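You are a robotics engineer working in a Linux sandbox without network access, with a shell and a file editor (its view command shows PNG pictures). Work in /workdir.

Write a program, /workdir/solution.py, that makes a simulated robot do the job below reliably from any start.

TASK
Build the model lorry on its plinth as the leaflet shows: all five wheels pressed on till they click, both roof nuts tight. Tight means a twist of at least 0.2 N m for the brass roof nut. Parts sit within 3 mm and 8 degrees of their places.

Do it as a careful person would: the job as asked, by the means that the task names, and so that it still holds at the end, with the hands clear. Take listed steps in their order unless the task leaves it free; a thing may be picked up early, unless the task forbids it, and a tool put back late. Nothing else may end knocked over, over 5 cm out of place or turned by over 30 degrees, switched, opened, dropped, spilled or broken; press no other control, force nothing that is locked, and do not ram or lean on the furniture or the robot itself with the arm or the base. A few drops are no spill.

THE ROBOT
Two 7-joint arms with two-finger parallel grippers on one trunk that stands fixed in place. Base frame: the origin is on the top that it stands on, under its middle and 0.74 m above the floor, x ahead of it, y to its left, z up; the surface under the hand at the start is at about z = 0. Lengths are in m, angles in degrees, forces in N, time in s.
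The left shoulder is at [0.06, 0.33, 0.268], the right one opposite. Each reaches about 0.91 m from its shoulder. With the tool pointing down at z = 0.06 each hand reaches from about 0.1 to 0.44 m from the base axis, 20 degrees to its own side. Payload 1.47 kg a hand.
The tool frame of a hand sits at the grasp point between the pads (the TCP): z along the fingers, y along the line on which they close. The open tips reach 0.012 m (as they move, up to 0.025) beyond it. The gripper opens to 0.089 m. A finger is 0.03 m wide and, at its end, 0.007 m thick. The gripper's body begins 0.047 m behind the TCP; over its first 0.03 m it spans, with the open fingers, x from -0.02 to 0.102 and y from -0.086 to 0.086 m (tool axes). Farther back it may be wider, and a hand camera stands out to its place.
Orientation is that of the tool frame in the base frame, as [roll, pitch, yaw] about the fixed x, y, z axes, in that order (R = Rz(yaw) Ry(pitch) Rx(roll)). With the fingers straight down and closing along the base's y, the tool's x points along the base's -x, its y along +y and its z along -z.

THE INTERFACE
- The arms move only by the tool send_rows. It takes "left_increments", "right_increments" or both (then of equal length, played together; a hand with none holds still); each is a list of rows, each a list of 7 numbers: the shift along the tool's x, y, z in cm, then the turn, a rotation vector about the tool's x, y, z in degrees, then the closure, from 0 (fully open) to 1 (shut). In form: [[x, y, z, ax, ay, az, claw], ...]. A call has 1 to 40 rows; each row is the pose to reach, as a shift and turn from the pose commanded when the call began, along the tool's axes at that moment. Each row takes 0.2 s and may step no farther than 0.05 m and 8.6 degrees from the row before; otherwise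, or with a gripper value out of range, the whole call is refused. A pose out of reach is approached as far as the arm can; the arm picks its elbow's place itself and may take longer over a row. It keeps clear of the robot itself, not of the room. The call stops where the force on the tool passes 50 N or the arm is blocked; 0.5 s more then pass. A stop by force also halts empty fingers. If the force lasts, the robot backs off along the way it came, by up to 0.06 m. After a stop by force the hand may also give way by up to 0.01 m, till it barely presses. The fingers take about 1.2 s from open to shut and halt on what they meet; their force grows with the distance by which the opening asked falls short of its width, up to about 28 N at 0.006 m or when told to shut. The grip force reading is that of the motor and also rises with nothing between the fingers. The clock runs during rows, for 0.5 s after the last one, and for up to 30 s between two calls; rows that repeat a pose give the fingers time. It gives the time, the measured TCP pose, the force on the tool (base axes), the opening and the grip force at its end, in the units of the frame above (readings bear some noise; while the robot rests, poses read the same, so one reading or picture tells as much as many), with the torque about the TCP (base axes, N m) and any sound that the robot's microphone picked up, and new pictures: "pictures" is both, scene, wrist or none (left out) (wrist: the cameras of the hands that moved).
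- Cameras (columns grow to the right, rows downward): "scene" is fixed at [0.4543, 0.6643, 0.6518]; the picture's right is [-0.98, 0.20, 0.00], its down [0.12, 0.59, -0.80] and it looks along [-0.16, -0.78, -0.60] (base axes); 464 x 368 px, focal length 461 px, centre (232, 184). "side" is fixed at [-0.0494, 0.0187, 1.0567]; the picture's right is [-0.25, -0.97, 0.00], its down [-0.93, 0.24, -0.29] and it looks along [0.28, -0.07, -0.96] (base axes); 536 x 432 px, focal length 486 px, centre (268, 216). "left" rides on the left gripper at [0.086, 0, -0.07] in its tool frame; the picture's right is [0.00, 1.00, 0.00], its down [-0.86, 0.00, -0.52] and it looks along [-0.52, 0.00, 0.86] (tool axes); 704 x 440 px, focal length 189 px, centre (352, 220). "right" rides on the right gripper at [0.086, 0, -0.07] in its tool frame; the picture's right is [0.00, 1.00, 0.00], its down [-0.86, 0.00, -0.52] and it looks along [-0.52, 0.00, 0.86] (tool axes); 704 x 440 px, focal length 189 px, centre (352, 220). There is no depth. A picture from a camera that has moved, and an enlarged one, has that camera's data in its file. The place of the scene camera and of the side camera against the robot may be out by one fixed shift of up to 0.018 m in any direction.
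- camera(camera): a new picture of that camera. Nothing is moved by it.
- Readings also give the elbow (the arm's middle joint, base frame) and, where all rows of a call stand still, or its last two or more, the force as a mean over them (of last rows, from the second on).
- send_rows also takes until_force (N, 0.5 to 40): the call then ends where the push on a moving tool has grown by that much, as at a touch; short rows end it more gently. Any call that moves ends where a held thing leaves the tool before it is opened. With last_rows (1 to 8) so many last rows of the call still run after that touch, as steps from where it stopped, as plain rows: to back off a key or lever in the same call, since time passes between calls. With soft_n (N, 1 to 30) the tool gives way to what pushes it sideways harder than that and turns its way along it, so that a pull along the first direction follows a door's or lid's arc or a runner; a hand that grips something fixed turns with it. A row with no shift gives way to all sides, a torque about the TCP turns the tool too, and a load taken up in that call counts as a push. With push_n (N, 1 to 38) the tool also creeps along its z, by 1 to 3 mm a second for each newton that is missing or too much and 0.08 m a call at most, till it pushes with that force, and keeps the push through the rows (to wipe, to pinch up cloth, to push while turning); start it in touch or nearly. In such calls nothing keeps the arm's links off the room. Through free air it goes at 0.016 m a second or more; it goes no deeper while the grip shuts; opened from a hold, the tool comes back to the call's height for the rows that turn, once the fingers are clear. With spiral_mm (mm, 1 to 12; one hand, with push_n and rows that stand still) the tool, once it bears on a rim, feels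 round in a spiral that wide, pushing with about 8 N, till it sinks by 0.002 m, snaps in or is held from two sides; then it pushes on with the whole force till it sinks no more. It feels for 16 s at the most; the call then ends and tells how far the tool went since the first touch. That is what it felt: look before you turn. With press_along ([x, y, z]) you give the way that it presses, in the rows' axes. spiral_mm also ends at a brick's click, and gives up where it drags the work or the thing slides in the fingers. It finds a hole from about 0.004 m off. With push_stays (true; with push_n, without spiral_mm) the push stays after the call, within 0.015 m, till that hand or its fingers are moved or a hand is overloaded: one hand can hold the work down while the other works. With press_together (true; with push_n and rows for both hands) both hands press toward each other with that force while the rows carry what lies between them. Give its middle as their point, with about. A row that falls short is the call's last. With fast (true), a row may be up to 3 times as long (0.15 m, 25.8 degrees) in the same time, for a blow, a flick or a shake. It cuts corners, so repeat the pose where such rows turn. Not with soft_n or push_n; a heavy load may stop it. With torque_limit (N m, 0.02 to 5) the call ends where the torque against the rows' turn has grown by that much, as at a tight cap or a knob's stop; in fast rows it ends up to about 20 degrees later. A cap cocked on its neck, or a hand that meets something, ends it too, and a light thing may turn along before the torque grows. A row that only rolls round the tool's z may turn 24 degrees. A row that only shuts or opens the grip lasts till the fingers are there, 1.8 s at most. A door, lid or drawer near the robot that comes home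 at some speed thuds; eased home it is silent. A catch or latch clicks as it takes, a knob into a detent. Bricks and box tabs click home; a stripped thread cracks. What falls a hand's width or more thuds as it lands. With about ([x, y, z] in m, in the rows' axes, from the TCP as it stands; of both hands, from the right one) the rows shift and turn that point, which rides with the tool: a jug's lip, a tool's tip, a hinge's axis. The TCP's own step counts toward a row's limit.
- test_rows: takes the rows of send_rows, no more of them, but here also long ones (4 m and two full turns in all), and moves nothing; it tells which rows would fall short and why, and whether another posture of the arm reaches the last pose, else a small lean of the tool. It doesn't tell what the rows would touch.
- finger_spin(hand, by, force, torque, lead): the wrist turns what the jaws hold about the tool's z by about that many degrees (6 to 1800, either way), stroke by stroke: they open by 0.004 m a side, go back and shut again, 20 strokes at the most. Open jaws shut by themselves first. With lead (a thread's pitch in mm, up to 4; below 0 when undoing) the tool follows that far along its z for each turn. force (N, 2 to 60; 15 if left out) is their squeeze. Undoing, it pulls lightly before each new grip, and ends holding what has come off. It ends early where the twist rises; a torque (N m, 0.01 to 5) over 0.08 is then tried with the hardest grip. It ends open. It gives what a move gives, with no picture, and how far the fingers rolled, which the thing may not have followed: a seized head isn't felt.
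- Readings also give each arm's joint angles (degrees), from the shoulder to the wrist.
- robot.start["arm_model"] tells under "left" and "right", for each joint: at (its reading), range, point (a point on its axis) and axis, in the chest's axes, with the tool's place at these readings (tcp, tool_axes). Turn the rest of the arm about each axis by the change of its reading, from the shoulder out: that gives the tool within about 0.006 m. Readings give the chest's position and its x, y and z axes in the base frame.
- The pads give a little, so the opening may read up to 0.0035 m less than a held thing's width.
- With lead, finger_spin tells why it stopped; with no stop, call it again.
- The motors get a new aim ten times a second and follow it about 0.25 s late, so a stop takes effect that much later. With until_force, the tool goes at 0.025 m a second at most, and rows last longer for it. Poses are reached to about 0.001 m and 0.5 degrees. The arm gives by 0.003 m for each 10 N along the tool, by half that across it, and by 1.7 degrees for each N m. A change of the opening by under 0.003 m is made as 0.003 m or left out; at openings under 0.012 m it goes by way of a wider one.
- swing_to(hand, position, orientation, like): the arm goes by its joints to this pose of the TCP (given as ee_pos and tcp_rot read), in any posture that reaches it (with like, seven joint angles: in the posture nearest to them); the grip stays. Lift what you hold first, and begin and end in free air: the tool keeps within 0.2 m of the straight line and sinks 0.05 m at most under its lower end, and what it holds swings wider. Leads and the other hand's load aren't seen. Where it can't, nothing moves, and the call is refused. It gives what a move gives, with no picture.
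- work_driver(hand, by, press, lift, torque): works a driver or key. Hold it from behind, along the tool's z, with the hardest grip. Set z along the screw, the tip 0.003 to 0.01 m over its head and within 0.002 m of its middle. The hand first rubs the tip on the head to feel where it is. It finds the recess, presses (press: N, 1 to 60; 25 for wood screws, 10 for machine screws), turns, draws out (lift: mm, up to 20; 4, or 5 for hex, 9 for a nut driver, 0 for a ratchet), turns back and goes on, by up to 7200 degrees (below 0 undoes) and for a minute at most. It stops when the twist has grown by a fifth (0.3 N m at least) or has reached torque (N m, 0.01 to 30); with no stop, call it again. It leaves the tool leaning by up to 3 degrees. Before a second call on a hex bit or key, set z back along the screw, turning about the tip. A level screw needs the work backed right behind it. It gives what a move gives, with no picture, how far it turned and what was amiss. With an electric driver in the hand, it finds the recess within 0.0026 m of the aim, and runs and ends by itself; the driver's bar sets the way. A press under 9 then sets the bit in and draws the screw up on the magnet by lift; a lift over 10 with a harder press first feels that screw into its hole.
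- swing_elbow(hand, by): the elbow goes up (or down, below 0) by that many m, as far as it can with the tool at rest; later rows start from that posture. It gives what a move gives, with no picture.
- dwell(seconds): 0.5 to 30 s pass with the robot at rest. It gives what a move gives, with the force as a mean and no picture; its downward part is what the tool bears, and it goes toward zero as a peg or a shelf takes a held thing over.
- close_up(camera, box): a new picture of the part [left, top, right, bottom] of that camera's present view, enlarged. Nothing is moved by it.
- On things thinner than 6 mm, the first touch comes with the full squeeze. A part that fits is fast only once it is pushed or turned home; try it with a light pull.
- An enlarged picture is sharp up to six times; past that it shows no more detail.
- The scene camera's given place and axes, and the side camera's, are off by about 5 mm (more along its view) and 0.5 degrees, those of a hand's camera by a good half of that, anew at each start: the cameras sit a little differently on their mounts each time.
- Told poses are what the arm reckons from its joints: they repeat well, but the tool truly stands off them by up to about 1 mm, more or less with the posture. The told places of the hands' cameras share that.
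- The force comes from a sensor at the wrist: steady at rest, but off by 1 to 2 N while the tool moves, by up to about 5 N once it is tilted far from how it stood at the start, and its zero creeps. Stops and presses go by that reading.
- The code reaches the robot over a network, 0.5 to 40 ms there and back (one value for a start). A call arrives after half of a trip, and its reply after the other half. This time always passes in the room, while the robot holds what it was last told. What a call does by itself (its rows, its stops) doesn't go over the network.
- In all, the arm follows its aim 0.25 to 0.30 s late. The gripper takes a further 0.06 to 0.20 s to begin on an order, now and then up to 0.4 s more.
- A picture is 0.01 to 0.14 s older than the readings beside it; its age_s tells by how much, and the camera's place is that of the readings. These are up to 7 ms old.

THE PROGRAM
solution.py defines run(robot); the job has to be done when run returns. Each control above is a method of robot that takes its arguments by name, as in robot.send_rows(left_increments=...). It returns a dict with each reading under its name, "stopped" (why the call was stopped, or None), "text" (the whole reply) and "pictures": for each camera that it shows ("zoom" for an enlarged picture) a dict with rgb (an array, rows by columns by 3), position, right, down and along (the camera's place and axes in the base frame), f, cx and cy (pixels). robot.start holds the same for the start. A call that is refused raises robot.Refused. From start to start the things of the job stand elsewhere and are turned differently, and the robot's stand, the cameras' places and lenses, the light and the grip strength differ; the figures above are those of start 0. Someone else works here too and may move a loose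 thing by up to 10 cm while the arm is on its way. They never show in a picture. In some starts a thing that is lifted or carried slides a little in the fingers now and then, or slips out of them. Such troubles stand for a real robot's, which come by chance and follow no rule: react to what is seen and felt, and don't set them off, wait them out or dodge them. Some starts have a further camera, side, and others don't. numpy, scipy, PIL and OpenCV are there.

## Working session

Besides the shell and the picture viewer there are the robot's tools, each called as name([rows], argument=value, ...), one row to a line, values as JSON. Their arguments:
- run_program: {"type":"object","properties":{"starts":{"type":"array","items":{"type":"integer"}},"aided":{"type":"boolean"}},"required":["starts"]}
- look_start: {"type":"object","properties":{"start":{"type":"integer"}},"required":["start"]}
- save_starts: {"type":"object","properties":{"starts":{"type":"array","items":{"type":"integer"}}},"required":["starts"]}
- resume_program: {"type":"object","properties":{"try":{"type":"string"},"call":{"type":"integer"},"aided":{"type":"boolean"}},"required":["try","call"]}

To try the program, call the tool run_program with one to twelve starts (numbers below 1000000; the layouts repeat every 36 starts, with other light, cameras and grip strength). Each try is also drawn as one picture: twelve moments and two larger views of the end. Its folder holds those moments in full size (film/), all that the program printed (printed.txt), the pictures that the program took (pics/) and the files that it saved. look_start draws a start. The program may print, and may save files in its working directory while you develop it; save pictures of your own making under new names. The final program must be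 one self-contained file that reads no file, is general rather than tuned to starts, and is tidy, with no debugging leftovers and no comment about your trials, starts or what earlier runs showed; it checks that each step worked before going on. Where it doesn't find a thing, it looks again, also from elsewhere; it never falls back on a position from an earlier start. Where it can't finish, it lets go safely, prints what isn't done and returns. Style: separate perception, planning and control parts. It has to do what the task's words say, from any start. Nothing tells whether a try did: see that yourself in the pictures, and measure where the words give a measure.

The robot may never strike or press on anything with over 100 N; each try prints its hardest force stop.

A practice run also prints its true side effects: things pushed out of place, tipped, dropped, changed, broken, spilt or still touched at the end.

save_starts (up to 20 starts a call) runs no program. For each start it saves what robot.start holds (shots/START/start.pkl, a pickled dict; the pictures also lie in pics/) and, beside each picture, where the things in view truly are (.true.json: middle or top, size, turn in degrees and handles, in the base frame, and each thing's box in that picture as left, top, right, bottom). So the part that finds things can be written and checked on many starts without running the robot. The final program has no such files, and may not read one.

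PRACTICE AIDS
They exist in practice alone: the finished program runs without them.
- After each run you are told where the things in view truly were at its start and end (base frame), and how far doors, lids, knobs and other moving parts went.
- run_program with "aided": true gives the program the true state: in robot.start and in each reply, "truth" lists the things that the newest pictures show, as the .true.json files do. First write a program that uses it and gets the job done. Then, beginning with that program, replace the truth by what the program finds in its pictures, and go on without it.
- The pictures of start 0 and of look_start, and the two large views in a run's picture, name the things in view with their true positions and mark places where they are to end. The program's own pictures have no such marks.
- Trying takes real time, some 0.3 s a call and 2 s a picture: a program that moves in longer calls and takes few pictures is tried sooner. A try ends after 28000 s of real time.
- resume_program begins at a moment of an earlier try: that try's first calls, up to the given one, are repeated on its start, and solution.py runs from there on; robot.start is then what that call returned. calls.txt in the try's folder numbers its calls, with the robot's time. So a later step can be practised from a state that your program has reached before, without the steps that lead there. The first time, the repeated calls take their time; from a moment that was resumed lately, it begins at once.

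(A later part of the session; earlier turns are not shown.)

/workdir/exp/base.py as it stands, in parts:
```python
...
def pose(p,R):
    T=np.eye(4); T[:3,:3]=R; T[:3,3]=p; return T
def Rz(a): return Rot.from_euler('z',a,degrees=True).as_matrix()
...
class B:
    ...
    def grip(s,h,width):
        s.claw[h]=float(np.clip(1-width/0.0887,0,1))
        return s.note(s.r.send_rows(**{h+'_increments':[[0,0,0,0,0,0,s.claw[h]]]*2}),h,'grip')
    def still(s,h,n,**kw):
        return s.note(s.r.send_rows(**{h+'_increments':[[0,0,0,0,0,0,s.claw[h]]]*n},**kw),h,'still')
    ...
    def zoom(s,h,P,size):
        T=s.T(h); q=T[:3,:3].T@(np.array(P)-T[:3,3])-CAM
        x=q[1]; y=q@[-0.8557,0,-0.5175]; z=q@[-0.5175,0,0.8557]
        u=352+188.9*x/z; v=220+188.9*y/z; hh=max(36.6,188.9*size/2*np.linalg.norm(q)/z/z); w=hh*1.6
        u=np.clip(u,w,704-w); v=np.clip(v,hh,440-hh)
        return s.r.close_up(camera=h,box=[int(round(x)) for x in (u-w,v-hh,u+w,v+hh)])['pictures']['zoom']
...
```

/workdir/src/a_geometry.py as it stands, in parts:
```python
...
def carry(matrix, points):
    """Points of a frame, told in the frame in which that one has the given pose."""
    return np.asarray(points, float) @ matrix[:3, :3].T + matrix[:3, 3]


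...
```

```bash
cd /workdir && cat mk.sh exp/base.py exp/k0.py exp/k1.py exp/e5.py
```

```text
#!/bin/bash
# experiment build
cd /workdir; (cat exp/base.py src/a_geometry.py src/b1_shapes.py src/c1_edges.py; echo "twist6=lambda x:from_twist(np.array(x))"; cat exp/k0.py exp/k1.py $1) > solution.py
import numpy as np, pickle, cv2, time, json
from scipy.spatial.transform import Rotation as Rot
def pose(p,R):
    T=np.eye(4); T[:3,:3]=R; T[:3,3]=p; return T
def Rz(a): return Rot.from_euler('z',a,degrees=True).as_matrix()
def Ry(a): return Rot.from_euler('y',a,degrees=True).as_matrix()
def Rx(a): return Rot.from_euler('x',a,degrees=True).as_matrix()
def down(yaw,tilt=0):
    # tool x heading = yaw; tilt>0 leans the fingers toward tool -x (away from camera)
    return Rz(yaw)@np.diag([1.,-1,-1])@Ry(-tilt)
CAM=np.array([0.086,0,-0.07])
class B:
    def __init__(s,robot):
        s.r=robot; s.last=robot.start; s.claw={'left':0.,'right':0.}
        for h in s.claw:
            s.claw[h]=float(np.clip(1-s.last[h+'_grip_width']/0.0887,0,1))
            if s.last[h+'_gripper_force']>8: s.claw[h]=1.
    def T(s,h):
        return pose(s.last[h+'_ee_pos'],Rot.from_euler('xyz',s.last[h+'_tcp_rot'],degrees=True).as_matrix())
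    def note(s,r,h,tag=''):
        s.last=r
        extra=[l for l in r['text'].split(chr(10)) if not l.startswith(('left_','right_','clock','chest'))]+[k for k in r if not k.startswith(('left_','right_','clock','chest','text','stopped','pictures','truth'))]
        print(tag,h,'t',r['clock'],r[h+'_ee_pos'],r[h+'_tcp_rot'],'F',r[h+'_wrist_force'],'M',r[h+'_ft_torque'],'w',r[h+'_grip_width'],r[h+'_gripper_force'],extra)
        return r
    def rows(s,h,T,claw=None,step=0.04,hold=0,ang=8):
        D=np.linalg.inv(s.T(h))@T
        rv=Rot.from_matrix(D[:3,:3]).as_rotvec(degrees=True)
        n=int(max(1,np.ceil(np.linalg.norm(D[:3,3])/step),np.ceil(np.linalg.norm(rv)/ang)))
        if claw is not None: s.claw[h]=claw
        return [[*map(float,D[:3,3]*100*min(1,k/n)),*map(float,rv*min(1,k/n)),s.claw[h]] for k in range(1,n+1+hold)]
    def go(s,h,T,claw=None,step=0.04,hold=1,tag='go',**kw):
        rows=s.rows(h,T,claw,step,hold)
        while len(rows)>40:
            s.last=s.r.send_rows(**{h+'_increments':rows[:38]})
            rows=s.rows(h,T,claw,step,hold)
        return s.note(s.r.send_rows(**{h+'_increments':rows},**kw),h,tag)
    def rel(s,h,d,**kw):
        T=s.T(h); T[:3,3]+=d; return s.go(h,T,**kw)
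    def grip(s,h,width):
        s.claw[h]=float(np.clip(1-width/0.0887,0,1))
        return s.note(s.r.send_rows(**{h+'_increments':[[0,0,0,0,0,0,s.claw[h]]]*2}),h,'grip')
    def still(s,h,n,**kw):
        return s.note(s.r.send_rows(**{h+'_increments':[[0,0,0,0,0,0,s.claw[h]]]*n},**kw),h,'still')
    def swing(s,h,T,like=None):
        kw={} if like is None else {'like':[float(x) for x in like]}
        return s.note(s.r.swing_to(hand=h,position=[float(x) for x in T[:3,3]],orientation=[float(x) for x in Rot.from_matrix(T[:3,:3]).as_euler('xyz',degrees=True)],**kw),h,'swing')
    def zoom(s,h,P,size):
        T=s.T(h); q=T[:3,:3].T@(np.array(P)-T[:3,3])-CAM
        x=q[1]; y=q@[-0.8557,0,-0.5175]; z=q@[-0.5175,0,0.8557]
        u=352+188.9*x/z; v=220+188.9*y/z; hh=max(36.6,188.9*size/2*np.linalg.norm(q)/z/z); w=hh*1.6
        u=np.clip(u,w,704-w); v=np.clip(v,hh,440-hh)
        return s.r.close_up(camera=h,box=[int(round(x)) for x in (u-w,v-hh,u+w,v+hh)])['pictures']['zoom']
    def look(s,h,P,yaw,elev,dist,size,tilt=None,shoot=True):
        # camera at azimuth yaw from P, elevation elev
        c=np.array(P)+dist*np.array([np.cos(np.radians(yaw))*np.cos(np.radians(elev)),np.sin(np.radians(yaw))*np.cos(np.radians(elev)),np.sin(np.radians(elev))])
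        if tilt is None: tilt=max(0,75-elev)
        R=down(yaw,tilt)
        s.go(h,pose(c-R@CAM,R),tag='look')
        if shoot: return s.zoom(h,P,size)
class Kin:
    def __init__(s,start,h):
        m=start['arm_model'][h]; s.at=np.radians(m['at']); s.lim=np.radians(m['range'])
        s.p=np.array(m['point'])+start['chest position']; s.w=np.array(m['axis']); s.w/=np.linalg.norm(s.w,axis=1)[:,None]
        s.M=pose(np.array(m['tcp'])+start['chest position'],np.array(m['tool_axes']).T)
    def fk(s,q):
        T=np.eye(4); J=[]
        for i in range(7):
            J.append((T[:3,:3]@s.p[i]+T[:3,3],T[:3,:3]@s.w[i]))
            R=Rot.from_rotvec(s.w[i]*(q[i]-s.at[i])).as_matrix(); T=T@pose(s.p[i]-R@s.p[i],R)
        T=T@s.M
        return T,np.array([np.r_[np.cross(w,T[:3,3]-p),w] for p,w in J]).T
    def ik(s,T,q):
        q=np.array(q,float)
        for it in range(80):
            A,J=s.fk(q); e=np.r_[T[:3,3]-A[:3,3],Rot.from_matrix(T[:3,:3]@A[:3,:3].T).as_rotvec()]
            Jp=J.T@np.linalg.inv(J@J.T+1e-4*np.eye(6)); n=np.zeros(7); n[2]=-q[2]*0.3*(it<60)
            d=Jp@e+(np.eye(7)-Jp@J)@n; q+=d*min(1,0.4/max(1e-9,np.abs(d).max()))
            q[6]=(q[6]+np.pi)%(2*np.pi)-np.pi
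        return q,np.linalg.norm(e)
def nice(b,h,T):
    k=Kin(b.r.start,h); q,e=k.ik(T,np.radians(b.last[h+'_joint angles']))
    return np.degrees(q),e
def fly(b,h,T,z=0.25):
    q,e=nice(b,h,T); q0=np.array(b.last[h+'_joint angles'])
    if np.abs(q-q0).max()<25: return b.go(h,T,tag='fly')
    A=b.T(h)
    if A[2,3]<z: A[2,3]=z; b.go(h,A,tag='up',hold=0)
    U=T.copy(); U[2,3]=max(z,T[2,3]); q,e=nice(b,h,U); b.swing(h,U,q); b.go(h,T,tag='fly')
def look(b,h,P,yaw,elev,dist,size,tilt=None):
    c=np.array(P)+dist*np.array([np.cos(np.radians(yaw))*np.cos(np.radians(elev)),np.sin(np.radians(yaw))*np.cos(np.radians(elev)),np.sin(np.radians(elev))])
    if tilt is None: tilt=max(0,65-elev)
    R=down(yaw,tilt); fly(b,h,pose(c-R@CAM,R)); return b.zoom(h,P,size)
CH=pose([0.337,-0.117,0.056],Rz(-72))@pose([0.00538-0.00635,0.001,0],Rz(-0.43))
def tip(w): return np.sqrt(0.055**2-(w/2-0.0089)**2)-0.030
def exact(b,h,T):
    for i in range(3):
        b.go(h,T,tag='exact')
        if np.linalg.norm(b.T(h)[:3,3]-T[:3,3])<0.0003: break
def pick(b,h,T,w,clear=0.06):
    U=T.copy(); U[2,3]+=clear; fly(b,h,U); b.grip(h,w+0.012); exact(b,h,T); b.grip(h,0); b.go(h,U)
XC={'left':twist6([-1.18e-3,-3.34e-3,0.66e-3,-2.57e-3,0.74e-3,0.85e-3]),'right':twist6([-1e-3,-0.9e-3,1.4e-3,0,0,0])}
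def view(z,h):
    R=np.array([z['right'],z['down'],z['along']]).T; U,_,V=np.linalg.svd(R)
    return View(z['rgb'],pose(z['position'],U@V)@XC[h],z['f'],[z['cx']-.5,z['cy']-.5])
CHS=draw_chassis()
def see(b,h,sh,T,P,size,reach=5e-3,spread=(5e-3,5e-3,1e-4,0,0,0.05),blk=()):
    v=view(b.zoom(h,carry(T,P),size),h); v.blockers=blk
    for r in (reach,1.5e-3):
        f=fit_edges(sh,T,[v],np.array(spread),r); T=f.pose
    print('see',T[:3,3].round(4),np.degrees(heading(T)).round(2),round(f.support,2),f.count); return T
def seechassis(b,h,T):
    return see(b,h,CHS,T,[0,0,0] if b is None else [np.clip(carry(inverse(T),b.T(h)[:3,3])[0],-0.07,0.07),0,0],0.12)
def run(robot):
    b=B(robot); h='left'
    for k in range(4): b.still(h,2)
    C=pose([0.341,-0.117,0.056],Rz(-74.4)); C=seechassis(b,h,C)
    W=see(b,h,draw_wheel(),C@pose([-0.0829,-0.047,-0.011]),[0,0,0],0.06,spread=(1e-3,3e-3,1e-3,0.05,0,0.05))
    print('wheel',to_twist(inverse(C)@W))
    tilt=15
    # tips: finger A on hub (y=-54,z=-12), finger B behind pins
    R=Rx(tilt)@down(180); w=0.066
    mid=np.array([-0.083,-0.0245,-0.0125+0.0245*np.tan(np.radians(tilt))])
    T=C@pose(mid-R[:,2]*tip(0.052),R)
    U=T@pose([0,0,-0.04]); U[2,3]+=0.03
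    fly(b,h,U); b.grip(h,w); b.go(h,T@pose([0,0,-0.03])); b.go(h,T,until_force=5)
    b.zoom(h,carry(C,[-0.083,-0.025,0]),0.09)
    b.grip(h,0); b.still(h,3)
    b.zoom(h,carry(C,[-0.083,-0.025,0]),0.09)
    b.grip(h,w); b.go(h,T@pose([0,0,-0.04])); b.go(h,U)
    C=seechassis(b,h,C)
    W=see(b,h,draw_wheel(),C@pose([-0.0829,-0.043,-0.011]),[0,0,0],0.06,spread=(1e-3,3e-3,1e-3,0.05,0,0.05))
    print('wheel',to_twist(inverse(C)@W))
```

```bash
cd /workdir && cat src/a_geometry.py src/b1_shapes.py src/c1_edges.py off.py
```

```text
"""Builds the model lorry shown on the leaflet with a two-armed robot.

The file is laid out as: geometry, the kit, perception, planning, control and the job itself.
Lengths are in metres and angles in radians, except in the kit's drawings, which are in millimetres.
"""
import itertools
from dataclasses import dataclass, field

import cv2
import numpy as np
from scipy import ndimage
from scipy.optimize import least_squares
from scipy.spatial.transform import Rotation

# ======================================================================================
# Geometry
# ======================================================================================

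MM = 1e-3
DEG = np.pi / 180
X, Y, Z = np.eye(3)


def pose(position=(0, 0, 0), rotation=np.eye(3)):
    matrix = np.eye(4)
    matrix[:3, :3] = rotation
    matrix[:3, 3] = position
    return matrix


def turn(axis, angle):
    return Rotation.from_rotvec(np.multiply(axis, angle)).as_matrix()


def from_twist(twist):
    """The pose for a shift and a rotation vector."""
    return pose(twist[:3], Rotation.from_rotvec(twist[3:]).as_matrix())


def to_twist(matrix):
    return np.r_[matrix[:3, 3], Rotation.from_matrix(matrix[:3, :3]).as_rotvec()]


def inverse(matrix):
    return pose(-matrix[:3, :3].T @ matrix[:3, 3], matrix[:3, :3].T)


def carry(matrix, points):
    """Points of a frame, told in the frame in which that one has the given pose."""
    return np.asarray(points, float) @ matrix[:3, :3].T + matrix[:3, 3]


def shifted(matrix, offset):
    return pose(matrix[:3, 3] + offset, matrix[:3, :3])


def unit(vectors):
    return vectors / np.maximum(np.linalg.norm(vectors, axis=-1, keepdims=True), 1e-12)


def gap(first, second):
    """Distance and angle between two poses."""
    twist = to_twist(inverse(first) @ second)
    return np.linalg.norm(twist[:3]), np.linalg.norm(twist[3:])


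def heading(matrix):
    return np.arctan2(matrix[1, 0], matrix[0, 0])


def wrap(angle):
    return (angle + np.pi) % (2 * np.pi) - np.pi


def hand_down(yaw, lean=0.0):
    """Tool axes with the fingers down and the camera toward yaw; lean swings the fingers away from it."""
    return turn(Z, yaw) @ np.diag([1.0, -1.0, -1.0]) @ turn(Y, -lean)


class Shape:
    """A rigid thing as the edges that a camera sees on it and the solids that hide them.

    It is drawn in millimetres from boxes and rods along the axes of its own frame.
    """

    def __init__(self, spacing=1.5):
        self.spacing = spacing * MM
        self.points = np.zeros((0, 3))
        self.tangents = np.zeros((0, 3))
        self.boxes = []
        self.rods = []

    def _edge(self, points, tangents):
        self.points = np.vstack([self.points, points])
        self.tangents = np.vstack([self.tangents, np.broadcast_to(tangents, points.shape)])

    def _fractions(self, length):
        count = max(2, int(length / self.spacing))
        return (np.arange(count)[:, None] + 0.5) / count

    def line(self, start, end, trim=0.0):
        start, end = np.multiply(start, MM), np.multiply(end, MM)
        along = unit(end - start)
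        start, end = start + trim * MM * along, end - trim * MM * along
        self._edge(start + self._fractions(np.linalg.norm(end - start)) * (end - start), along)

    def ring(self, centre, radius, axis=2):
        count = max(10, int(2 * np.pi * radius * MM / self.spacing))
        angle = (np.arange(count)[:, None] + 0.5) * 2 * np.pi / count
        u, v = np.eye(3)[(axis + 1) % 3], np.eye(3)[(axis + 2) % 3]
        self._edge((centre + radius * (np.cos(angle) * u + np.sin(angle) * v)) * MM,
                   np.cos(angle) * v - np.sin(angle) * u)

    def solid(self, xs, ys, zs):
        self.boxes.append(np.sort([xs, ys, zs]).T * MM)

    def box(self, xs, ys, zs, bevel=0.0, trim=1.0):
        self.solid(xs, ys, zs)
        spans = np.sort([xs, ys, zs]).astype(float)
        for axis, i, j in itertools.product(range(3), (0, 1), (0, 1)):
            u, v = (axis + 1) % 3, (axis + 2) % 3
            if np.ptp(spans[axis]) < 2 * trim + 1:
                continue
            for cut_u, cut_v in {(bevel, 0.0), (0.0, bevel)}:
                ends = np.zeros((2, 3))
                ends[:, axis] = spans[axis]
                ends[:, u] = spans[u, i] + cut_u * (1 - 2 * i)
                ends[:, v] = spans[v, j] + cut_v * (1 - 2 * j)
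                self.line(*ends, trim)

    def rod(self, centre, radius, span, axis=2, rims=(True, True)):
        """A cylinder about the line through centre along an axis, between two coordinates on it."""
        self.rods.append((np.multiply(centre, MM), radius * MM, np.sort(span) * MM, axis))
        for level, drawn in zip(span, rims):
            if drawn:
                self.ring(np.where(np.arange(3) == axis, level, centre), radius, axis)

    def bounds(self):
        """The solids as boxes: an array of low and high corners."""
        boxes = list(self.boxes)
        for centre, radius, span, axis in self.rods:
            box = np.array([centre - radius, centre + radius])
            box[:, axis] = span
            boxes.append(box)
        return np.array(boxes)

    def outline(self, eye):
        """All edge points and their tangents for an eye, the rods' flanks included."""
        points, tangents = [self.points], [self.tangents]
        for centre, radius, span, axis in self.rods:
            along = np.eye(3)[axis]
            toward = (eye - centre) * (1 - along)
            distance = np.linalg.norm(toward)
            if distance < 1.5 * radius:
                continue
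            toward, cos = toward / distance, radius / distance
            spine = centre * (1 - along) + (span[0] + self._fractions(np.ptp(span)) * np.ptp(span)) * along
            for side in (-1, 1):
                points.append(spine + radius * (cos * toward + side * np.sqrt(1 - cos**2) * np.cross(along, toward)))
                tangents.append(np.broadcast_to(along, spine.shape))
        return np.vstack(points), np.vstack(tangents)

    def hides(self, points, eye, skin=0.15 * MM):
        """Which points the solids, pared by a skin, hide from the eye."""
        rays = eye - points
        rays = np.where(np.abs(rays) < 1e-9, 1e-9, rays)
        hidden = np.zeros(len(points), bool)
        for low, high in self.boxes:
            a, b = (low + skin - points) / rays, (high - skin - points) / rays
            enter, leave = np.minimum(a, b).max(1), np.maximum(a, b).min(1)
            hidden |= (leave > np.maximum(enter, 0)) & (enter < 1)
        for centre, radius, span, axis in self.rods:
            across = [(axis + 1) % 3, (axis + 2) % 3]
            start, ray = (points - centre)[:, across], rays[:, across]
            square = (ray**2).sum(1)
            middle = -(start * ray).sum(1) / square
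            spread = middle**2 - ((start**2).sum(1) - (radius - skin) ** 2) / square
            half = np.sqrt(np.maximum(spread, 0))
            a = (span[0] + skin - points[:, axis]) / rays[:, axis]
            b = (span[1] - skin - points[:, axis]) / rays[:, axis]
            enter = np.maximum(middle - half, np.minimum(a, b))
            leave = np.minimum(middle + half, np.maximum(a, b))
            hidden |= (leave > np.maximum(enter, 0)) & (enter < 1)
        return hidden


# ======================================================================================
# The kit
# ======================================================================================
# The chassis frame lies in the middle of the deck's top, x toward the tail.

PITCH = 12.7
DECK = 56 * MM
AXLES = (-82.9, 70.1)
AXLE_LEVEL = -11
DECK_PINS = ((-109.5, -12.7), (-109.5, 12.7), (-94, 0), (-72, 0), (-11, -11), (-11, 11), (45.5, 0), (81.5, 0))
PILLARS = ((-27, -26), (-27, 26))


def grid(count):
    return (np.arange(count) - (count - 1) / 2) * PITCH


def draw_chassis():
    shape = Shape(2.0)
    shape.box((-116, 116), (-31.75, 31.75), (-17, 0))
    shape.box((-128, 128), (-55, 55), (-56, -42.6), trim=4)
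    for x, y in itertools.product(grid(18), grid(5)):
        shape.ring((x, y, 0), 2.03)
    for x, y in DECK_PINS:
        shape.rod((x, y, 0), 2, (0, 10), rims=(False, False))
    shape.box((-61.35, -59.85), (-25.4, 25.4), (0, 27.7), trim=2)
    shape.rod((-44, 0, 0), 3.25, (0, 32))
    shape.rod((-44, 0, 0), 2, (32, 40), rims=(False, False))
    for x, y in PILLARS:
        shape.rod((x, y, 0), 4.45, (0, 65.7))
        shape.rod((x, y, 0), 2.9, (65.7, 76), rims=(False, False))
    for x, side in itertools.product(AXLES, (-1, 1)):
        shape.rod((x, 0, AXLE_LEVEL), 4.85, (side * 31.75, side * 34.7), axis=1)
        shape.rod((x, 0, AXLE_LEVEL), 2, (side * 34.7, side * 48.5), axis=1, rims=(False, False))
    return shape


def draw_wheel():
    shape = Shape(1.0)
    shape.rod((0, 0, 0), 21.6, (-4.7, 4.7), axis=1)
    shape.rod((0, 0, 0), 19.6, (-6.5, 6.5), axis=1)
    for side, radius in itertools.product((-1, 1), (15.55, 4.45, 2.75)):
        shape.ring((0, side * 6.5, 0), radius, axis=1)
    return shape


def draw_clockwork():
    shape = Shape(1.0)
    shape.box((-16.9, 16.9), (-16.9, 16.9), (22.4, 24), trim=3)
    shape.box((-16.9, 16.9), (-16.9, 16.9), (0, 1.6), trim=3)
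    shape.rod((0, 0, 0), 13, (1.6, 22.4), rims=(False, False))
    shape.rod((0, 0, 0), 2.5, (24, 35.3))
    shape.ring((0, 0, 37), 1.2)
    for side in (-1, 1):
        shape.ring((side * 11, 0, 24), 2.5)
    return shape


def draw_radiator():
    shape = Shape(1.0)
    shape.box((-5.45, 5.45), (-22, 22), (0, 38), bevel=0.83, trim=1.5)
    shape.rod((0, 0, 0), 3.15, (38, 41.8))
    return shape


def draw_bonnet():
    shape = Shape(1.0)
    shape.box((-19.5, 19.5), (-20, 20), (29.5, 31))
    for side in (-1, 1):
        shape.box((-19.5, 19.5), (side * 18.5, side * 20), (0, 29.5))
    for x, y in itertools.product(grid(3), grid(3)):
        shape.ring((x, y, 31), 2.1 if x or y else 3.2)
    return shape


def draw_steering_wheel():
    shape = Shape(1.0)
    shape.rod((0, 0, 0), 13, (0, 9))
    for radius in (10.2, 6.45, 2.75):
        shape.ring((0, 0, 9), radius)
    return shape


def draw_seat():
    shape = Shape(1.0)
    shape.box((-12, 12), (-19, 19), (0, 16), bevel=1.28, trim=2)
    shape.box((5.1, 12), (-19, 19), (14, 40.3), bevel=1.28, trim=2)
    for side in (-1, 1):
        shape.ring((-2.9, side * 11, 16), 2.95)
    return shape


def draw_bed():
    shape = Shape(1.2)
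    shape.box((-50.9, 50.9), (-28.45, 28.45), (0, 11.9))
    shape.box((-50.1, -48.5), (-25.3, 25.3), (11.9, 50), trim=2)
    for side in (-1, 1):
        for x, y in ((side * 18, 0), (-31.4, side * 23), (19.4, side * 23), (44, side * 12.7)):
            shape.ring((x, y, 11.9), 2.6)
    return shape


def draw_board(columns):
    half = columns * PITCH / 2
    shape = Shape(1.0)
    shape.box((-half, half), (-0.75, 0.75), (0, 25.3), trim=2.5)
    for side in (-1, 1):
        shape.rod((side * (half - PITCH), 0, 0), 3.3, (0, 23.6))
        shape.rod((side * (half - PITCH), 0, 0), 2, (-10, 0), rims=(False, False))
        for x, z in itertools.product(grid(columns), 12.7 + grid(2)):
            shape.ring((x, side * 0.75, z), 2.1, axis=1)
    return shape


def draw_roof():
    shape = Shape(1.2)
    shape.box((-38.1, 38.1), (-28, 28), (8.5, 10))
    for side in (-1, 1):
        shape.box((-38.1, 38.1), (side * 26.5, side * 28), (0, 8.5))
        shape.ring((side * 26, 0, 10), 3.4)
    for x, y in itertools.product(grid(6), grid(4)):
        shape.ring((x, y, 10), 2.05)
    return shape


def draw_nut():
    shape = Shape(0.8)
    shape.rod((0, 0, 0), 12.1, (3, 13))
    shape.rod((0, 0, 0), 6, (0, 3), rims=(False, False))
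    shape.ring((0, 0, 13), 3.25)
    return shape


# ======================================================================================
# Perception
# ======================================================================================

class View:
    """A picture with the pose of its camera (x right, y down, z along) and the things that block it."""

    def __init__(self, rgb, camera, focal, centre, blockers=()):
        self.rgb = rgb
        self.camera = camera
        self.focal = focal
        self.centre = np.asarray(centre, float)
        self.blockers = list(blockers)
        self.size = np.array(rgb.shape[1::-1])
        self.tone = np.log(rgb.astype(np.float32) + 25)

    def project(self, points):
        local = carry(inverse(self.camera), points)
        depth = np.maximum(local[..., 2:], 1e-3)
        return self.centre + self.focal * local[..., :2] / depth

    def inside(self, pixels, border=0):
        return ((pixels >= border) & (pixels <= self.size - 1 - border)).all(-1)

    def rays(self, pixels):
        flat = (np.asarray(pixels, float) - self.centre) / self.focal
        return np.concatenate([flat, np.ones(flat.shape[:-1] + (1,))], -1) @ self.camera[:3, :3].T

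    def on_level(self, pixels, height):
        rays = self.rays(pixels)
        return self.camera[:3, 3] + rays * (height - self.camera[2, 3]) / np.minimum(rays[..., 2:], -1e-6)

    def pixel_size(self, point):
        return carry(inverse(self.camera), point)[2] / self.focal

    def blocked(self, points):
        hidden = np.zeros(len(points), bool)
        for shape, where, skin in self.blockers:
            back = inverse(where)
            hidden |= shape.hides(carry(back, points), carry(back, self.camera[:3, 3]), skin)
        return hidden

    def edges(self, shape, where):
        """The visible edge points of a shape (own frame), their pixels and their normals in the picture."""
        eye = carry(inverse(where), self.camera[:3, 3])
        points, tangents = shape.outline(eye)
        steep = np.abs((unit(eye - points) * tangents).sum(1)) > 0.97
        keep = self.inside(self.project(carry(where, points)), 3) & ~steep
        points, tangents = points[keep], tangents[keep]
        keep = ~shape.hides(points, eye) & ~self.blocked(carry(where, points))
        points, tangents = points[keep], tangents[keep]
        pixels = self.project(carry(where, points))
        along = unit(self.project(carry(where, points + 0.1 * MM * tangents)) - pixels)
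        return points, pixels, along[:, ::-1] * [1, -1]

    def contrast(self, pixels, normals, reach):
        """The steps in colour met along each normal within reach pixels: offsets and strengths (0 to 1)."""
        offsets = np.arange(-reach - 4, reach + 5)
        along = normals[:, ::-1] * [-1, 1]
        profile = 0
        for slide in (-1.5, 0, 1.5):
            spots = (pixels + slide * along)[:, None] + offsets[:, None] * normals[:, None]
            profile = profile + cv2.remap(self.tone, spots.astype(np.float32), None, cv2.INTER_LINEAR,
                                          borderMode=cv2.BORDER_REPLICATE) / 3
        slope = np.linalg.norm(ndimage.gaussian_filter1d(profile, 0.9, axis=1, order=1), axis=2)[:, 3:-3]
        before, middle, after = slope[:, :-2], slope[:, 1:-1], slope[:, 2:]
        peak = (middle >= before) & (middle > after)
        nudge = 0.5 * (before - after) / np.minimum(before - 2 * middle + after, -1e-9)
        return offsets[4:-4] + np.where(peak, nudge, 0), np.where(peak, middle**2 / (middle**2 + 0.04**2), 0)


@dataclass
class Fit:
    """A fitted pose, the share of the shape's edges that the pictures bear out, and their number."""
    pose: np.ndarray
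    support: float
    count: int


def fit_edges(shape, guess, views, spread, reach):
    """Fit a shape's pose to the edges in some views.

    spread tells how far the pose may be off the guess, as a twist in the shape's frame;
    reach is how far from the guess edges are sought.
    """
    spread = np.maximum(spread, 1e-7)
    where, support, count = guess, 0.0, 0
    for narrowing in (1.0, 0.4, 0.0):
        rows = []
        for view in views:
            points, pixels, normals = view.edges(shape, where)
            if len(points):
                width = max(narrowing * reach / view.pixel_size(carry(where, points.mean(0))), 2.5)
                rows.append((view, points, pixels, normals, width))
        if not rows:
            return Fit(guess, 0.0, 0)
        window = int(max(row[-1] for row in rows)) + 1
        offsets, strengths, slopes, widths = [], [], [], []
        for view, points, pixels, normals, width in rows:
            offset, strength = view.contrast(pixels, normals, window)
            moved = [view.project(carry(where @ from_twist(step), points)) for step in 1e-5 * np.eye(6)]
            slopes.append(((np.array(moved) - pixels) * normals).sum(2).T / 1e-5)
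            offsets.append(offset)
            strengths.append(strength)
            widths.append(np.full(len(points), width))
        offsets, strengths, slopes, widths = map(np.concatenate, (offsets, strengths, slopes, widths))
        so_far, step, index = to_twist(inverse(guess) @ where), np.zeros(6), np.arange(len(slopes))
        for shrink in np.geomspace(0.6, 0.25, 8):
            sigma = np.maximum(widths * shrink, 0.8)
            misses = offsets - (slopes @ step)[:, None]
            votes = strengths * np.exp(-0.5 * (misses / sigma[:, None]) ** 2)
            best = votes.argmax(1)
            weights = votes[index, best] / (2 * sigma) ** 2
            normal = (slopes.T * weights) @ slopes + np.diag(spread**-2.0)
            step = np.linalg.solve(normal, (slopes.T * weights) @ offsets[index, best] - so_far / spread**2)
        where = where @ from_twist(step)
        support, count = float(votes.max(1).mean()), len(votes)
    return Fit(where, support, count)
import numpy as np, cv2, json, glob
from scipy.spatial.transform import Rotation as Rot
from scipy.optimize import least_squares
np.set_printoptions(precision=4,suppress=True,linewidth=160)
def pose(p,R):
    T=np.eye(4); T[:3,:3]=R; T[:3,3]=p; return T
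def Rz(a): return Rot.from_euler('z',a,degrees=True).as_matrix()
def twist(x): return pose(x[:3],Rot.from_rotvec(x[3:6]).as_matrix())
class Pic:
    def __init__(s,f):
        j=json.load(open(f[:-3]+'json')); s.name=f.split('/')[-1][:-4]; s.im=cv2.imread(f)
        R=np.array([j['right'],j['down'],j['along']]).T
        U,_,V=np.linalg.svd(R); s.T=pose(j['position'],U@V); s.f=j['f']; s.c=np.array([j['cx'],j['cy']])-0.5
    def proj(s,P,T=None):
        T=s.T if T is None else T
        q=(np.asarray(P,float)-T[:3,3])@T[:3,:3]
        return s.c+s.f*q[...,:2]/q[...,2:]
    def ray(s,uv,T=None):
        T=s.T if T is None else T
        uv=np.asarray(uv,float); d=np.concatenate([(uv-s.c)/s.f,np.ones(uv.shape[:-1]+(1,))],-1)
        return d@T[:3,:3].T
    def onz(s,uv,z,T=None):
        T=s.T if T is None else T
        d=s.ray(uv,T); return T[:3,3]+d*((z-T[2,3])/d[...,2:])
def pics(run):
    d=glob.glob(f'/workdir/runs/{run:03d}_*')[0]
    return [Pic(f) for f in sorted(glob.glob(d+'/pics/*.png'),key=lambda f:int(f.split('/')[-1].split('_')[0])) if not f.split('/')[-1].startswith('000')]
def truth(i):
    th={}
    for f in sorted(glob.glob(f'/workdir/shots/{i}/pics/*.true.json')):
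        for t in json.load(open(f))['things']:
            th[(t['name'],tuple(t['centre']))]=t
    return list(th.values())
def rect(p,O,U,V,ur,vr,s,T=None,step=10,gamma=0.7):
    """picture p drawn on plane O+u*U+v*V (mm ranges), s px/mm; v up"""
    u=np.arange(ur[0],ur[1],1/s); v=np.arange(vr[1],vr[0],-1/s)
    P=np.asarray(O,float)+u[None,:,None]*np.asarray(U)/1000+v[:,None,None]*np.asarray(V)/1000
    uv=p.proj(P,T).astype(np.float32); im=cv2.remap(p.im,uv[...,0],uv[...,1],cv2.INTER_CUBIC)
    im=(255*(im/255.)**gamma).astype(np.uint8); g=im.copy()
    for a in range(int(np.ceil(ur[0]/step))*step,int(ur[1]),step):
        x=int(round((a-ur[0])*s)); cv2.line(g,(x,0),(x,len(v)),(255,255,0),1); cv2.putText(im,str(a),(x+1,10),0,0.33,(0,255,255)); cv2.putText(g,str(a),(x+1,10),0,0.33,(0,255,255))
    for a in range(int(np.ceil(vr[0]/step))*step,int(vr[1]),step):
        y=int(round((vr[1]-a)*s)); cv2.line(g,(0,y),(len(u),y),(255,255,0),1); cv2.putText(im,str(a),(1,y-1),0,0.33,(0,255,255)); cv2.putText(g,str(a),(1,y-1),0,0.33,(0,255,255))
    return cv2.addWeighted(im,0.7,g,0.3,0)
def tile(ims,c,name='v/m.png'):
    h=max(i.shape[0] for i in ims); w=max(i.shape[1] for i in ims)
    ims=[np.pad(i,((0,h-i.shape[0]+2),(0,w-i.shape[1]+2),(0,0))) for i in ims]
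    while len(ims)%c: ims.append(ims[0]*0)
    cv2.imwrite('/workdir/'+name,np.vstack([np.hstack(ims[i:i+c]) for i in range(0,len(ims),c)]))
```

View /workdir/v/leaf.png

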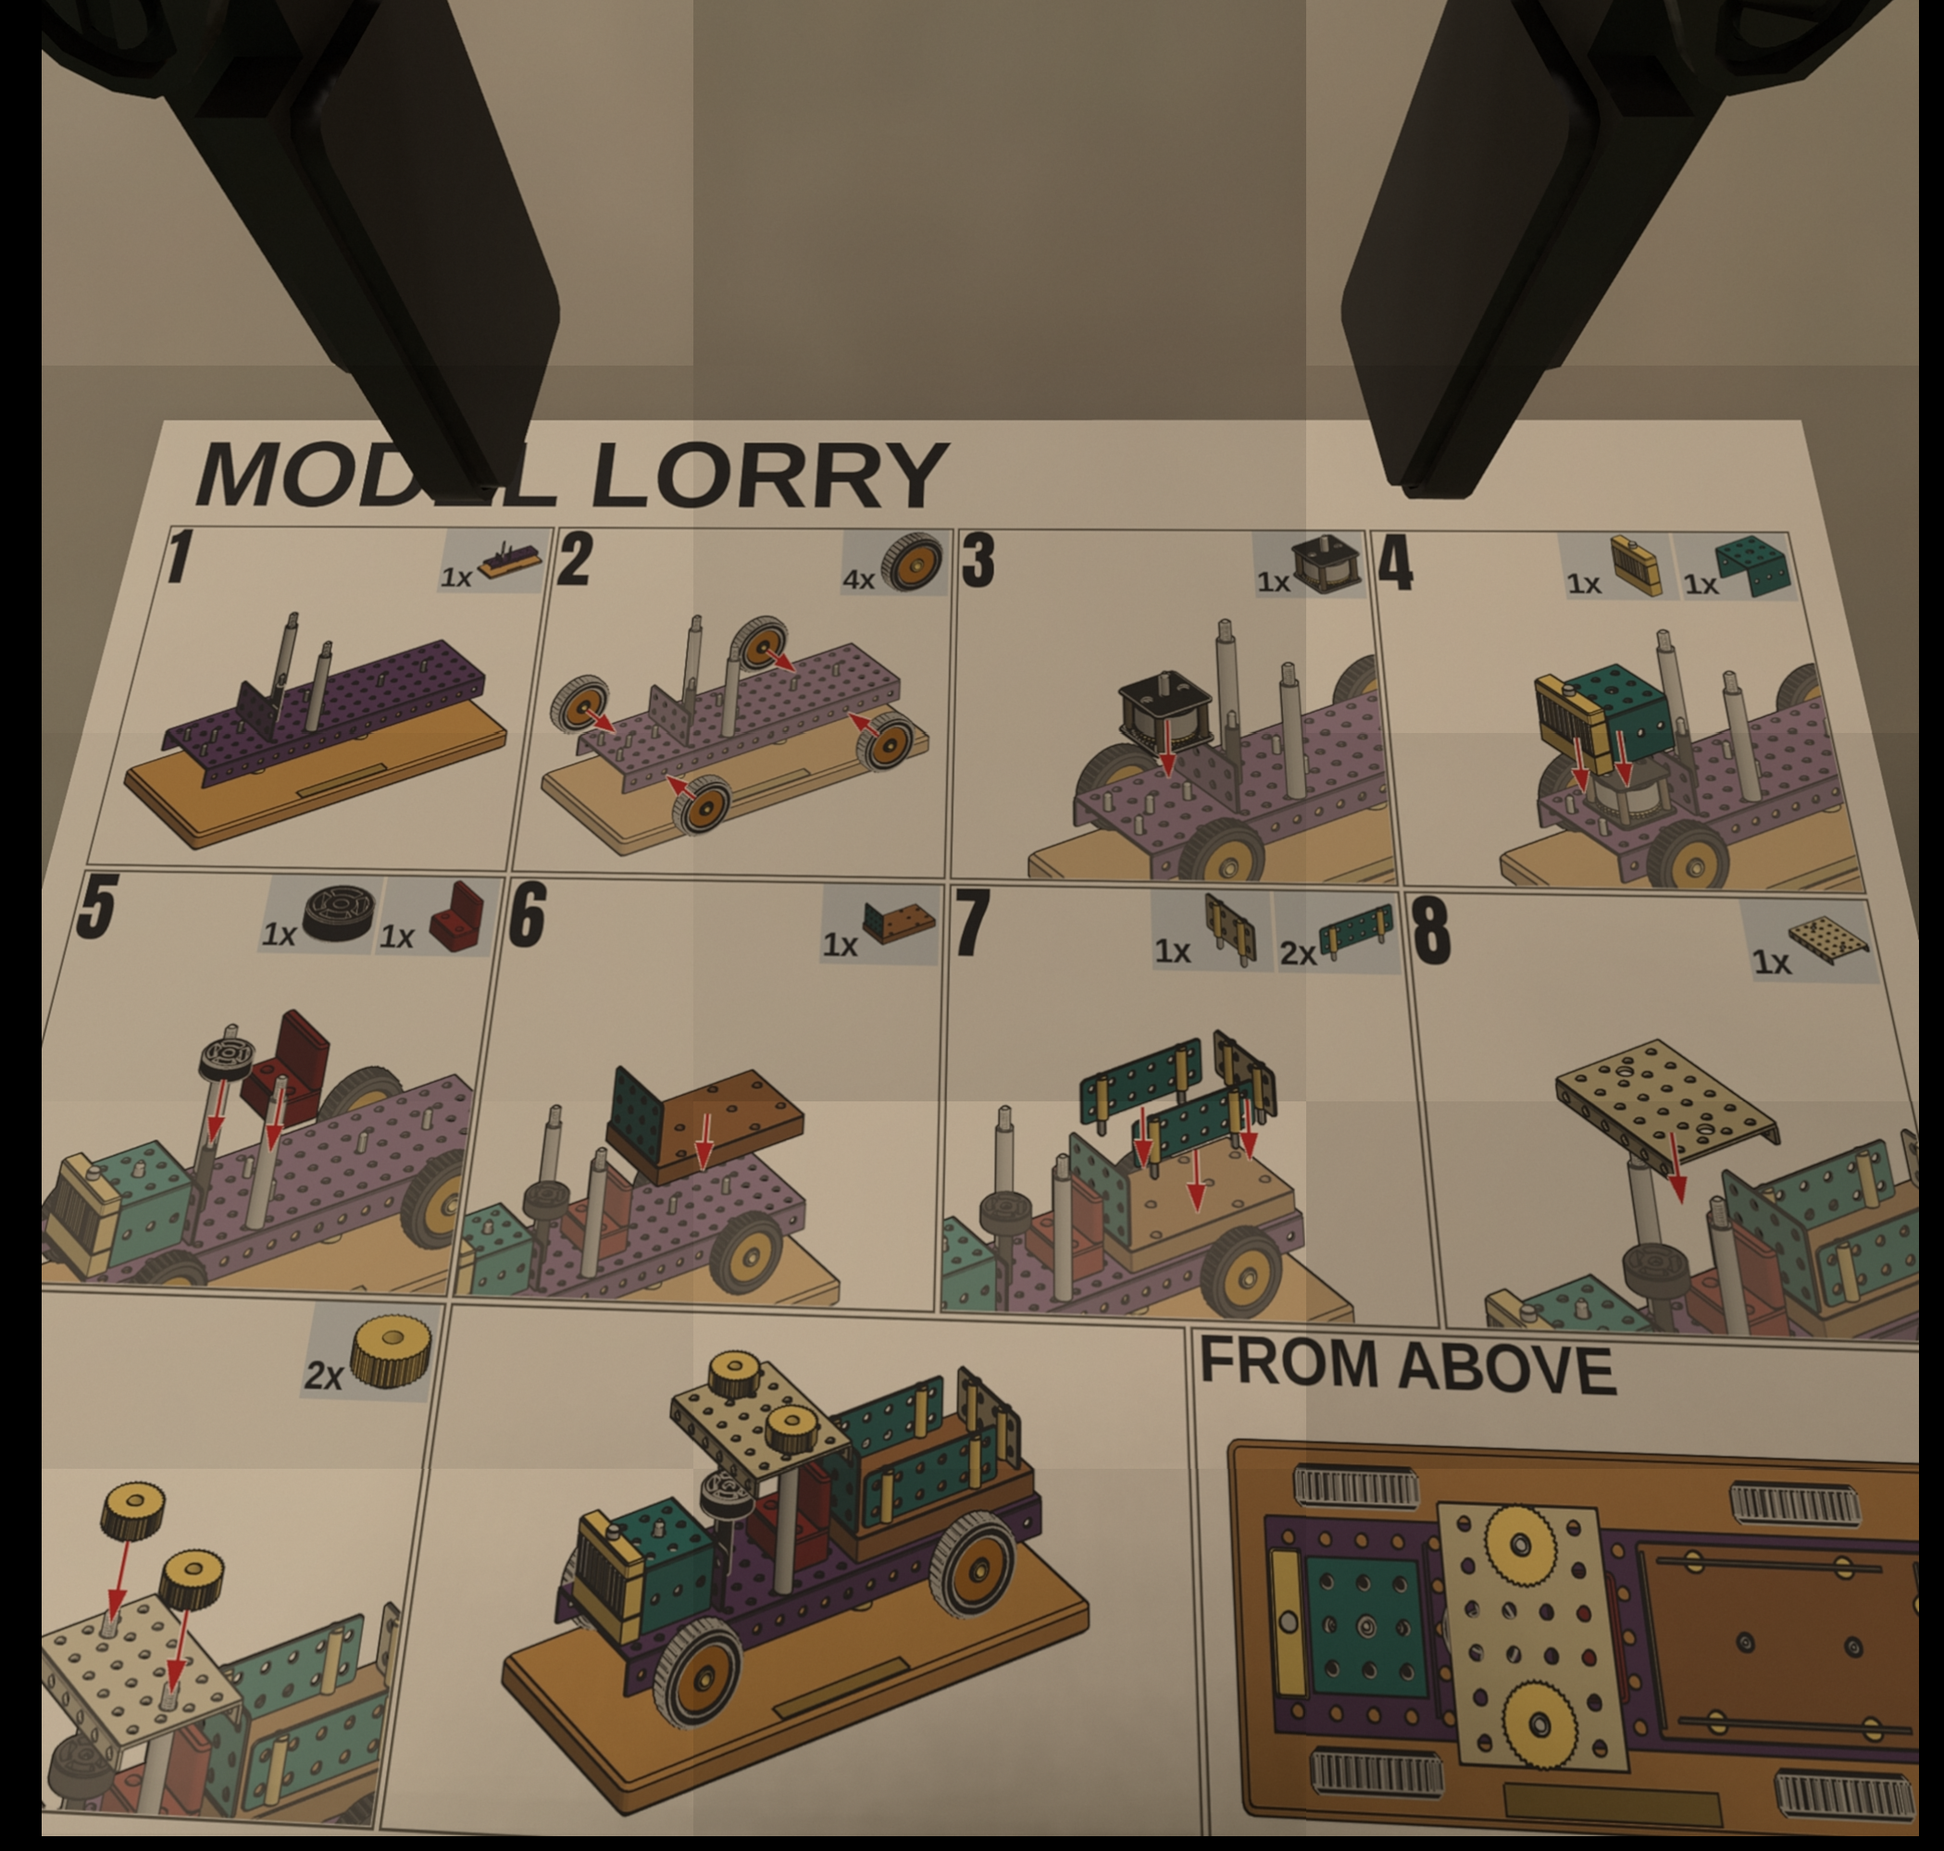

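```bash
cd /workdir && cat runs/009_start0/printed.txt | cut -c1-260; cat runs/009_start0/calls.txt | cut -c1-200 | tail -32; cat exp/e4.py
```

```text
still left t 39.2 [0.2646, -0.0526, 0.1432] [-179.9, 0.1, -162.6] F [-0.1, 0.0, 0.2] M [0.0, -0.01, 0.0] w 0.0563 0.0 []
still left t 40.2 [0.2646, -0.0526, 0.1433] [-179.9, 0.1, -162.6] F [0.0, 0.0, 0.2] M [0.0, 0.0, 0.0] w 0.0563 0.0 []
still left t 41.1 [0.2646, -0.0526, 0.1433] [-179.9, 0.1, -162.6] F [-0.1, -0.1, 0.2] M [0.01, -0.02, 0.0] w 0.0563 0.1 []
still left t 42.1 [0.2646, -0.0526, 0.1433] [-179.9, 0.1, -162.6] F [0.0, -0.1, 0.1] M [0.01, 0.01, 0.0] w 0.0563 0.0 []
see [ 0.3422 -0.1163  0.0562] -73.9 0.66 1119
see [ 0.2741 -0.0496  0.0443] -73.81 0.65 485
wheel [-8.29634783e-02 -4.69029696e-02 -1.19641705e-02  1.65356910e-01
 -1.79906371e-05  1.59236832e-03]
up left t 43.6 [0.2651, -0.0525, 0.2502] [-179.8, 0.1, -162.6] F [-0.1, -0.1, 0.2] M [0.02, -0.02, 0.0] w 0.0563 0.1 []
swing left t 45.9 [0.2797, -0.0478, 0.2497] [164.8, 0.1, 106.0] F [0.0, 0.0, -0.1] M [-0.01, -0.01, -0.01] w 0.0563 0.1 []
fly left t 47.3 [0.2799, -0.0475, 0.1406] [165.3, -0.2, 106.2] F [0.0, 0.0, 0.2] M [-0.01, 0.01, -0.01] w 0.0563 0.0 []
grip left t 48.5 [0.2799, -0.0475, 0.1406] [165.3, -0.2, 106.2] F [0.0, -0.1, 0.1] M [0.0, 0.0, -0.01] w 0.0664 0.1 []
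go left t 49.4 [0.2835, -0.0473, 0.1011] [164.8, 0.1, 106.2] F [-0.3, 0.0, 0.4] M [-0.01, -0.03, -0.01] w 0.0664 0.1 []
go left t 51.4 [0.2894, -0.0451, 0.0717] [165.3, -0.2, 106.2] F [0.0, 0.0, 0.1] M [-0.01, 0.0, -0.01] w 0.0664 0.1 []
grip left t 53.6 [0.2913, -0.0448, 0.0732] [165.5, -0.1, 106.2] F [2.9, 2.2, 4.8] M [0.03, 0.12, 0.1] w 0.0536 28.1 []
still left t 54.7 [0.2912, -0.0448, 0.0732] [165.5, -0.1, 106.2] F [3.0, 2.2, 4.9] M [0.01, 0.14, 0.1] w 0.0536 27.8 []
grip left t 56.6 [0.2914, -0.0447, 0.0733] [165.4, 0.2, 106.2] F [-0.1, -0.1, 0.3] M [0.0, 0.0, -0.01] w 0.0661 0.0 []
go left t 57.5 [0.2783, -0.0485, 0.1086] [164.7, -0.1, 105.7] F [0.0, 0.1, 0.1] M [-0.02, 0.0, -0.02] w 0.0661 0.1 []
go left t 58.5 [0.2803, -0.0476, 0.1408] [164.7, 0.0, 106.2] F [-0.1, -0.1, 0.2] M [0.01, -0.02, -0.01] w 0.0661 0.1 []
see [ 0.3424 -0.1162  0.0562] -73.8 0.72 1071
see [ 0.2779 -0.048   0.0459] -73.69 0.65 409
wheel [-8.35274811e-02 -4.29017810e-02 -1.03441422e-02  4.22452896e-03
 -9.62795212e-07  1.83266963e-03]
22 27.4 s send_rows
23 28.9 s send_rows
24 30.3 s send_rows
25 31.7 s send_rows
26 33.1 s send_rows
27 34.4 s send_rows
28 34.4 s close_up
29 35.4 s send_rows
30 36.8 s send_rows
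31 38.2 s send_rows
32 38.2 s close_up
33 39.2 s send_rows
34 40.2 s send_rows
35 41.1 s send_rows
36 42.1 s send_rows
37 42.1 s close_up
38 42.3 s close_up
39 43.6 s send_rows
40 45.9 s swing_to
41 47.3 s send_rows
42 48.5 s send_rows
43 49.4 s send_rows
44 51.4 s send_rows
45 51.4 s close_up
46 53.6 s send_rows
47 54.7 s send_rows
48 54.8 s close_up
49 56.6 s send_rows
50 57.5 s send_rows
51 58.5 s send_rows
52 58.5 s close_up
53 58.7 s close_up
def run(robot):
    b=B(robot); h='left'
    W=pose([0.1762,0.046,0.0255],Rz(175.24))
    G=pose([0.009,0,tip(0.044)-0.007],down(0))
    pick(b,h,W@G,0.044)
    b.zoom(h,(b.T(h)@np.linalg.inv(G))[:3,3],0.06)
    A=lambda y: CH@pose([-0.0829,-y,-0.011],Rz(-90))@G
    U=A(0.062); U[2,3]+=0.12; fly(b,h,U); exact(b,h,A(0.060))
    b.zoom(h,(b.T(h)@np.linalg.inv(G))[:3,3],0.09)
    for y in np.arange(0.057,0.036,-0.002):
        b.go(h,A(y),hold=3,tag=f'y{y:.3f}')
        if np.linalg.norm(b.last[h+'_wrist_force'])>30: break
    b.zoom(h,(b.T(h)@np.linalg.inv(G))[:3,3],0.09)
    b.go(h,A(0.0415)); b.grip(h,0.056); b.rel(h,[0,0,0.08])
    b.zoom(h,(CH@[-0.0829,-0.04,-0.011,1])[:3],0.07)
```

View /workdir/start0/pics/000_side.png

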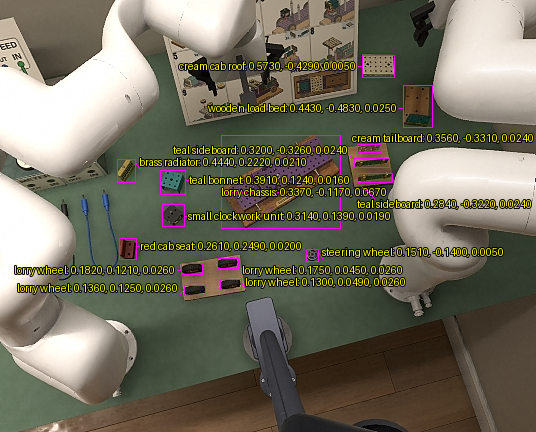

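```bash
cd /workdir && cat > exp/e6.py <<'EOF'
def run(robot):
    b=B(robot); h='left'
    print(robot.start['text'][-400:])
    r=b.grip(h,0); print(r['text'][:200], '...', r['text'][-300:]); b.still(h,3)
    C=pose([0.3422,-0.1163,0.0562],Rz(-73.9))
    b.zoom(h,carry(C,[-0.083,-0.035,0]),0.05)
    b.grip(h,0.066)
    b.grip(h,0)
    b.grip(h,0.066)
EOF
./mk.sh exp/e6.py
```

```text
(no output)
```

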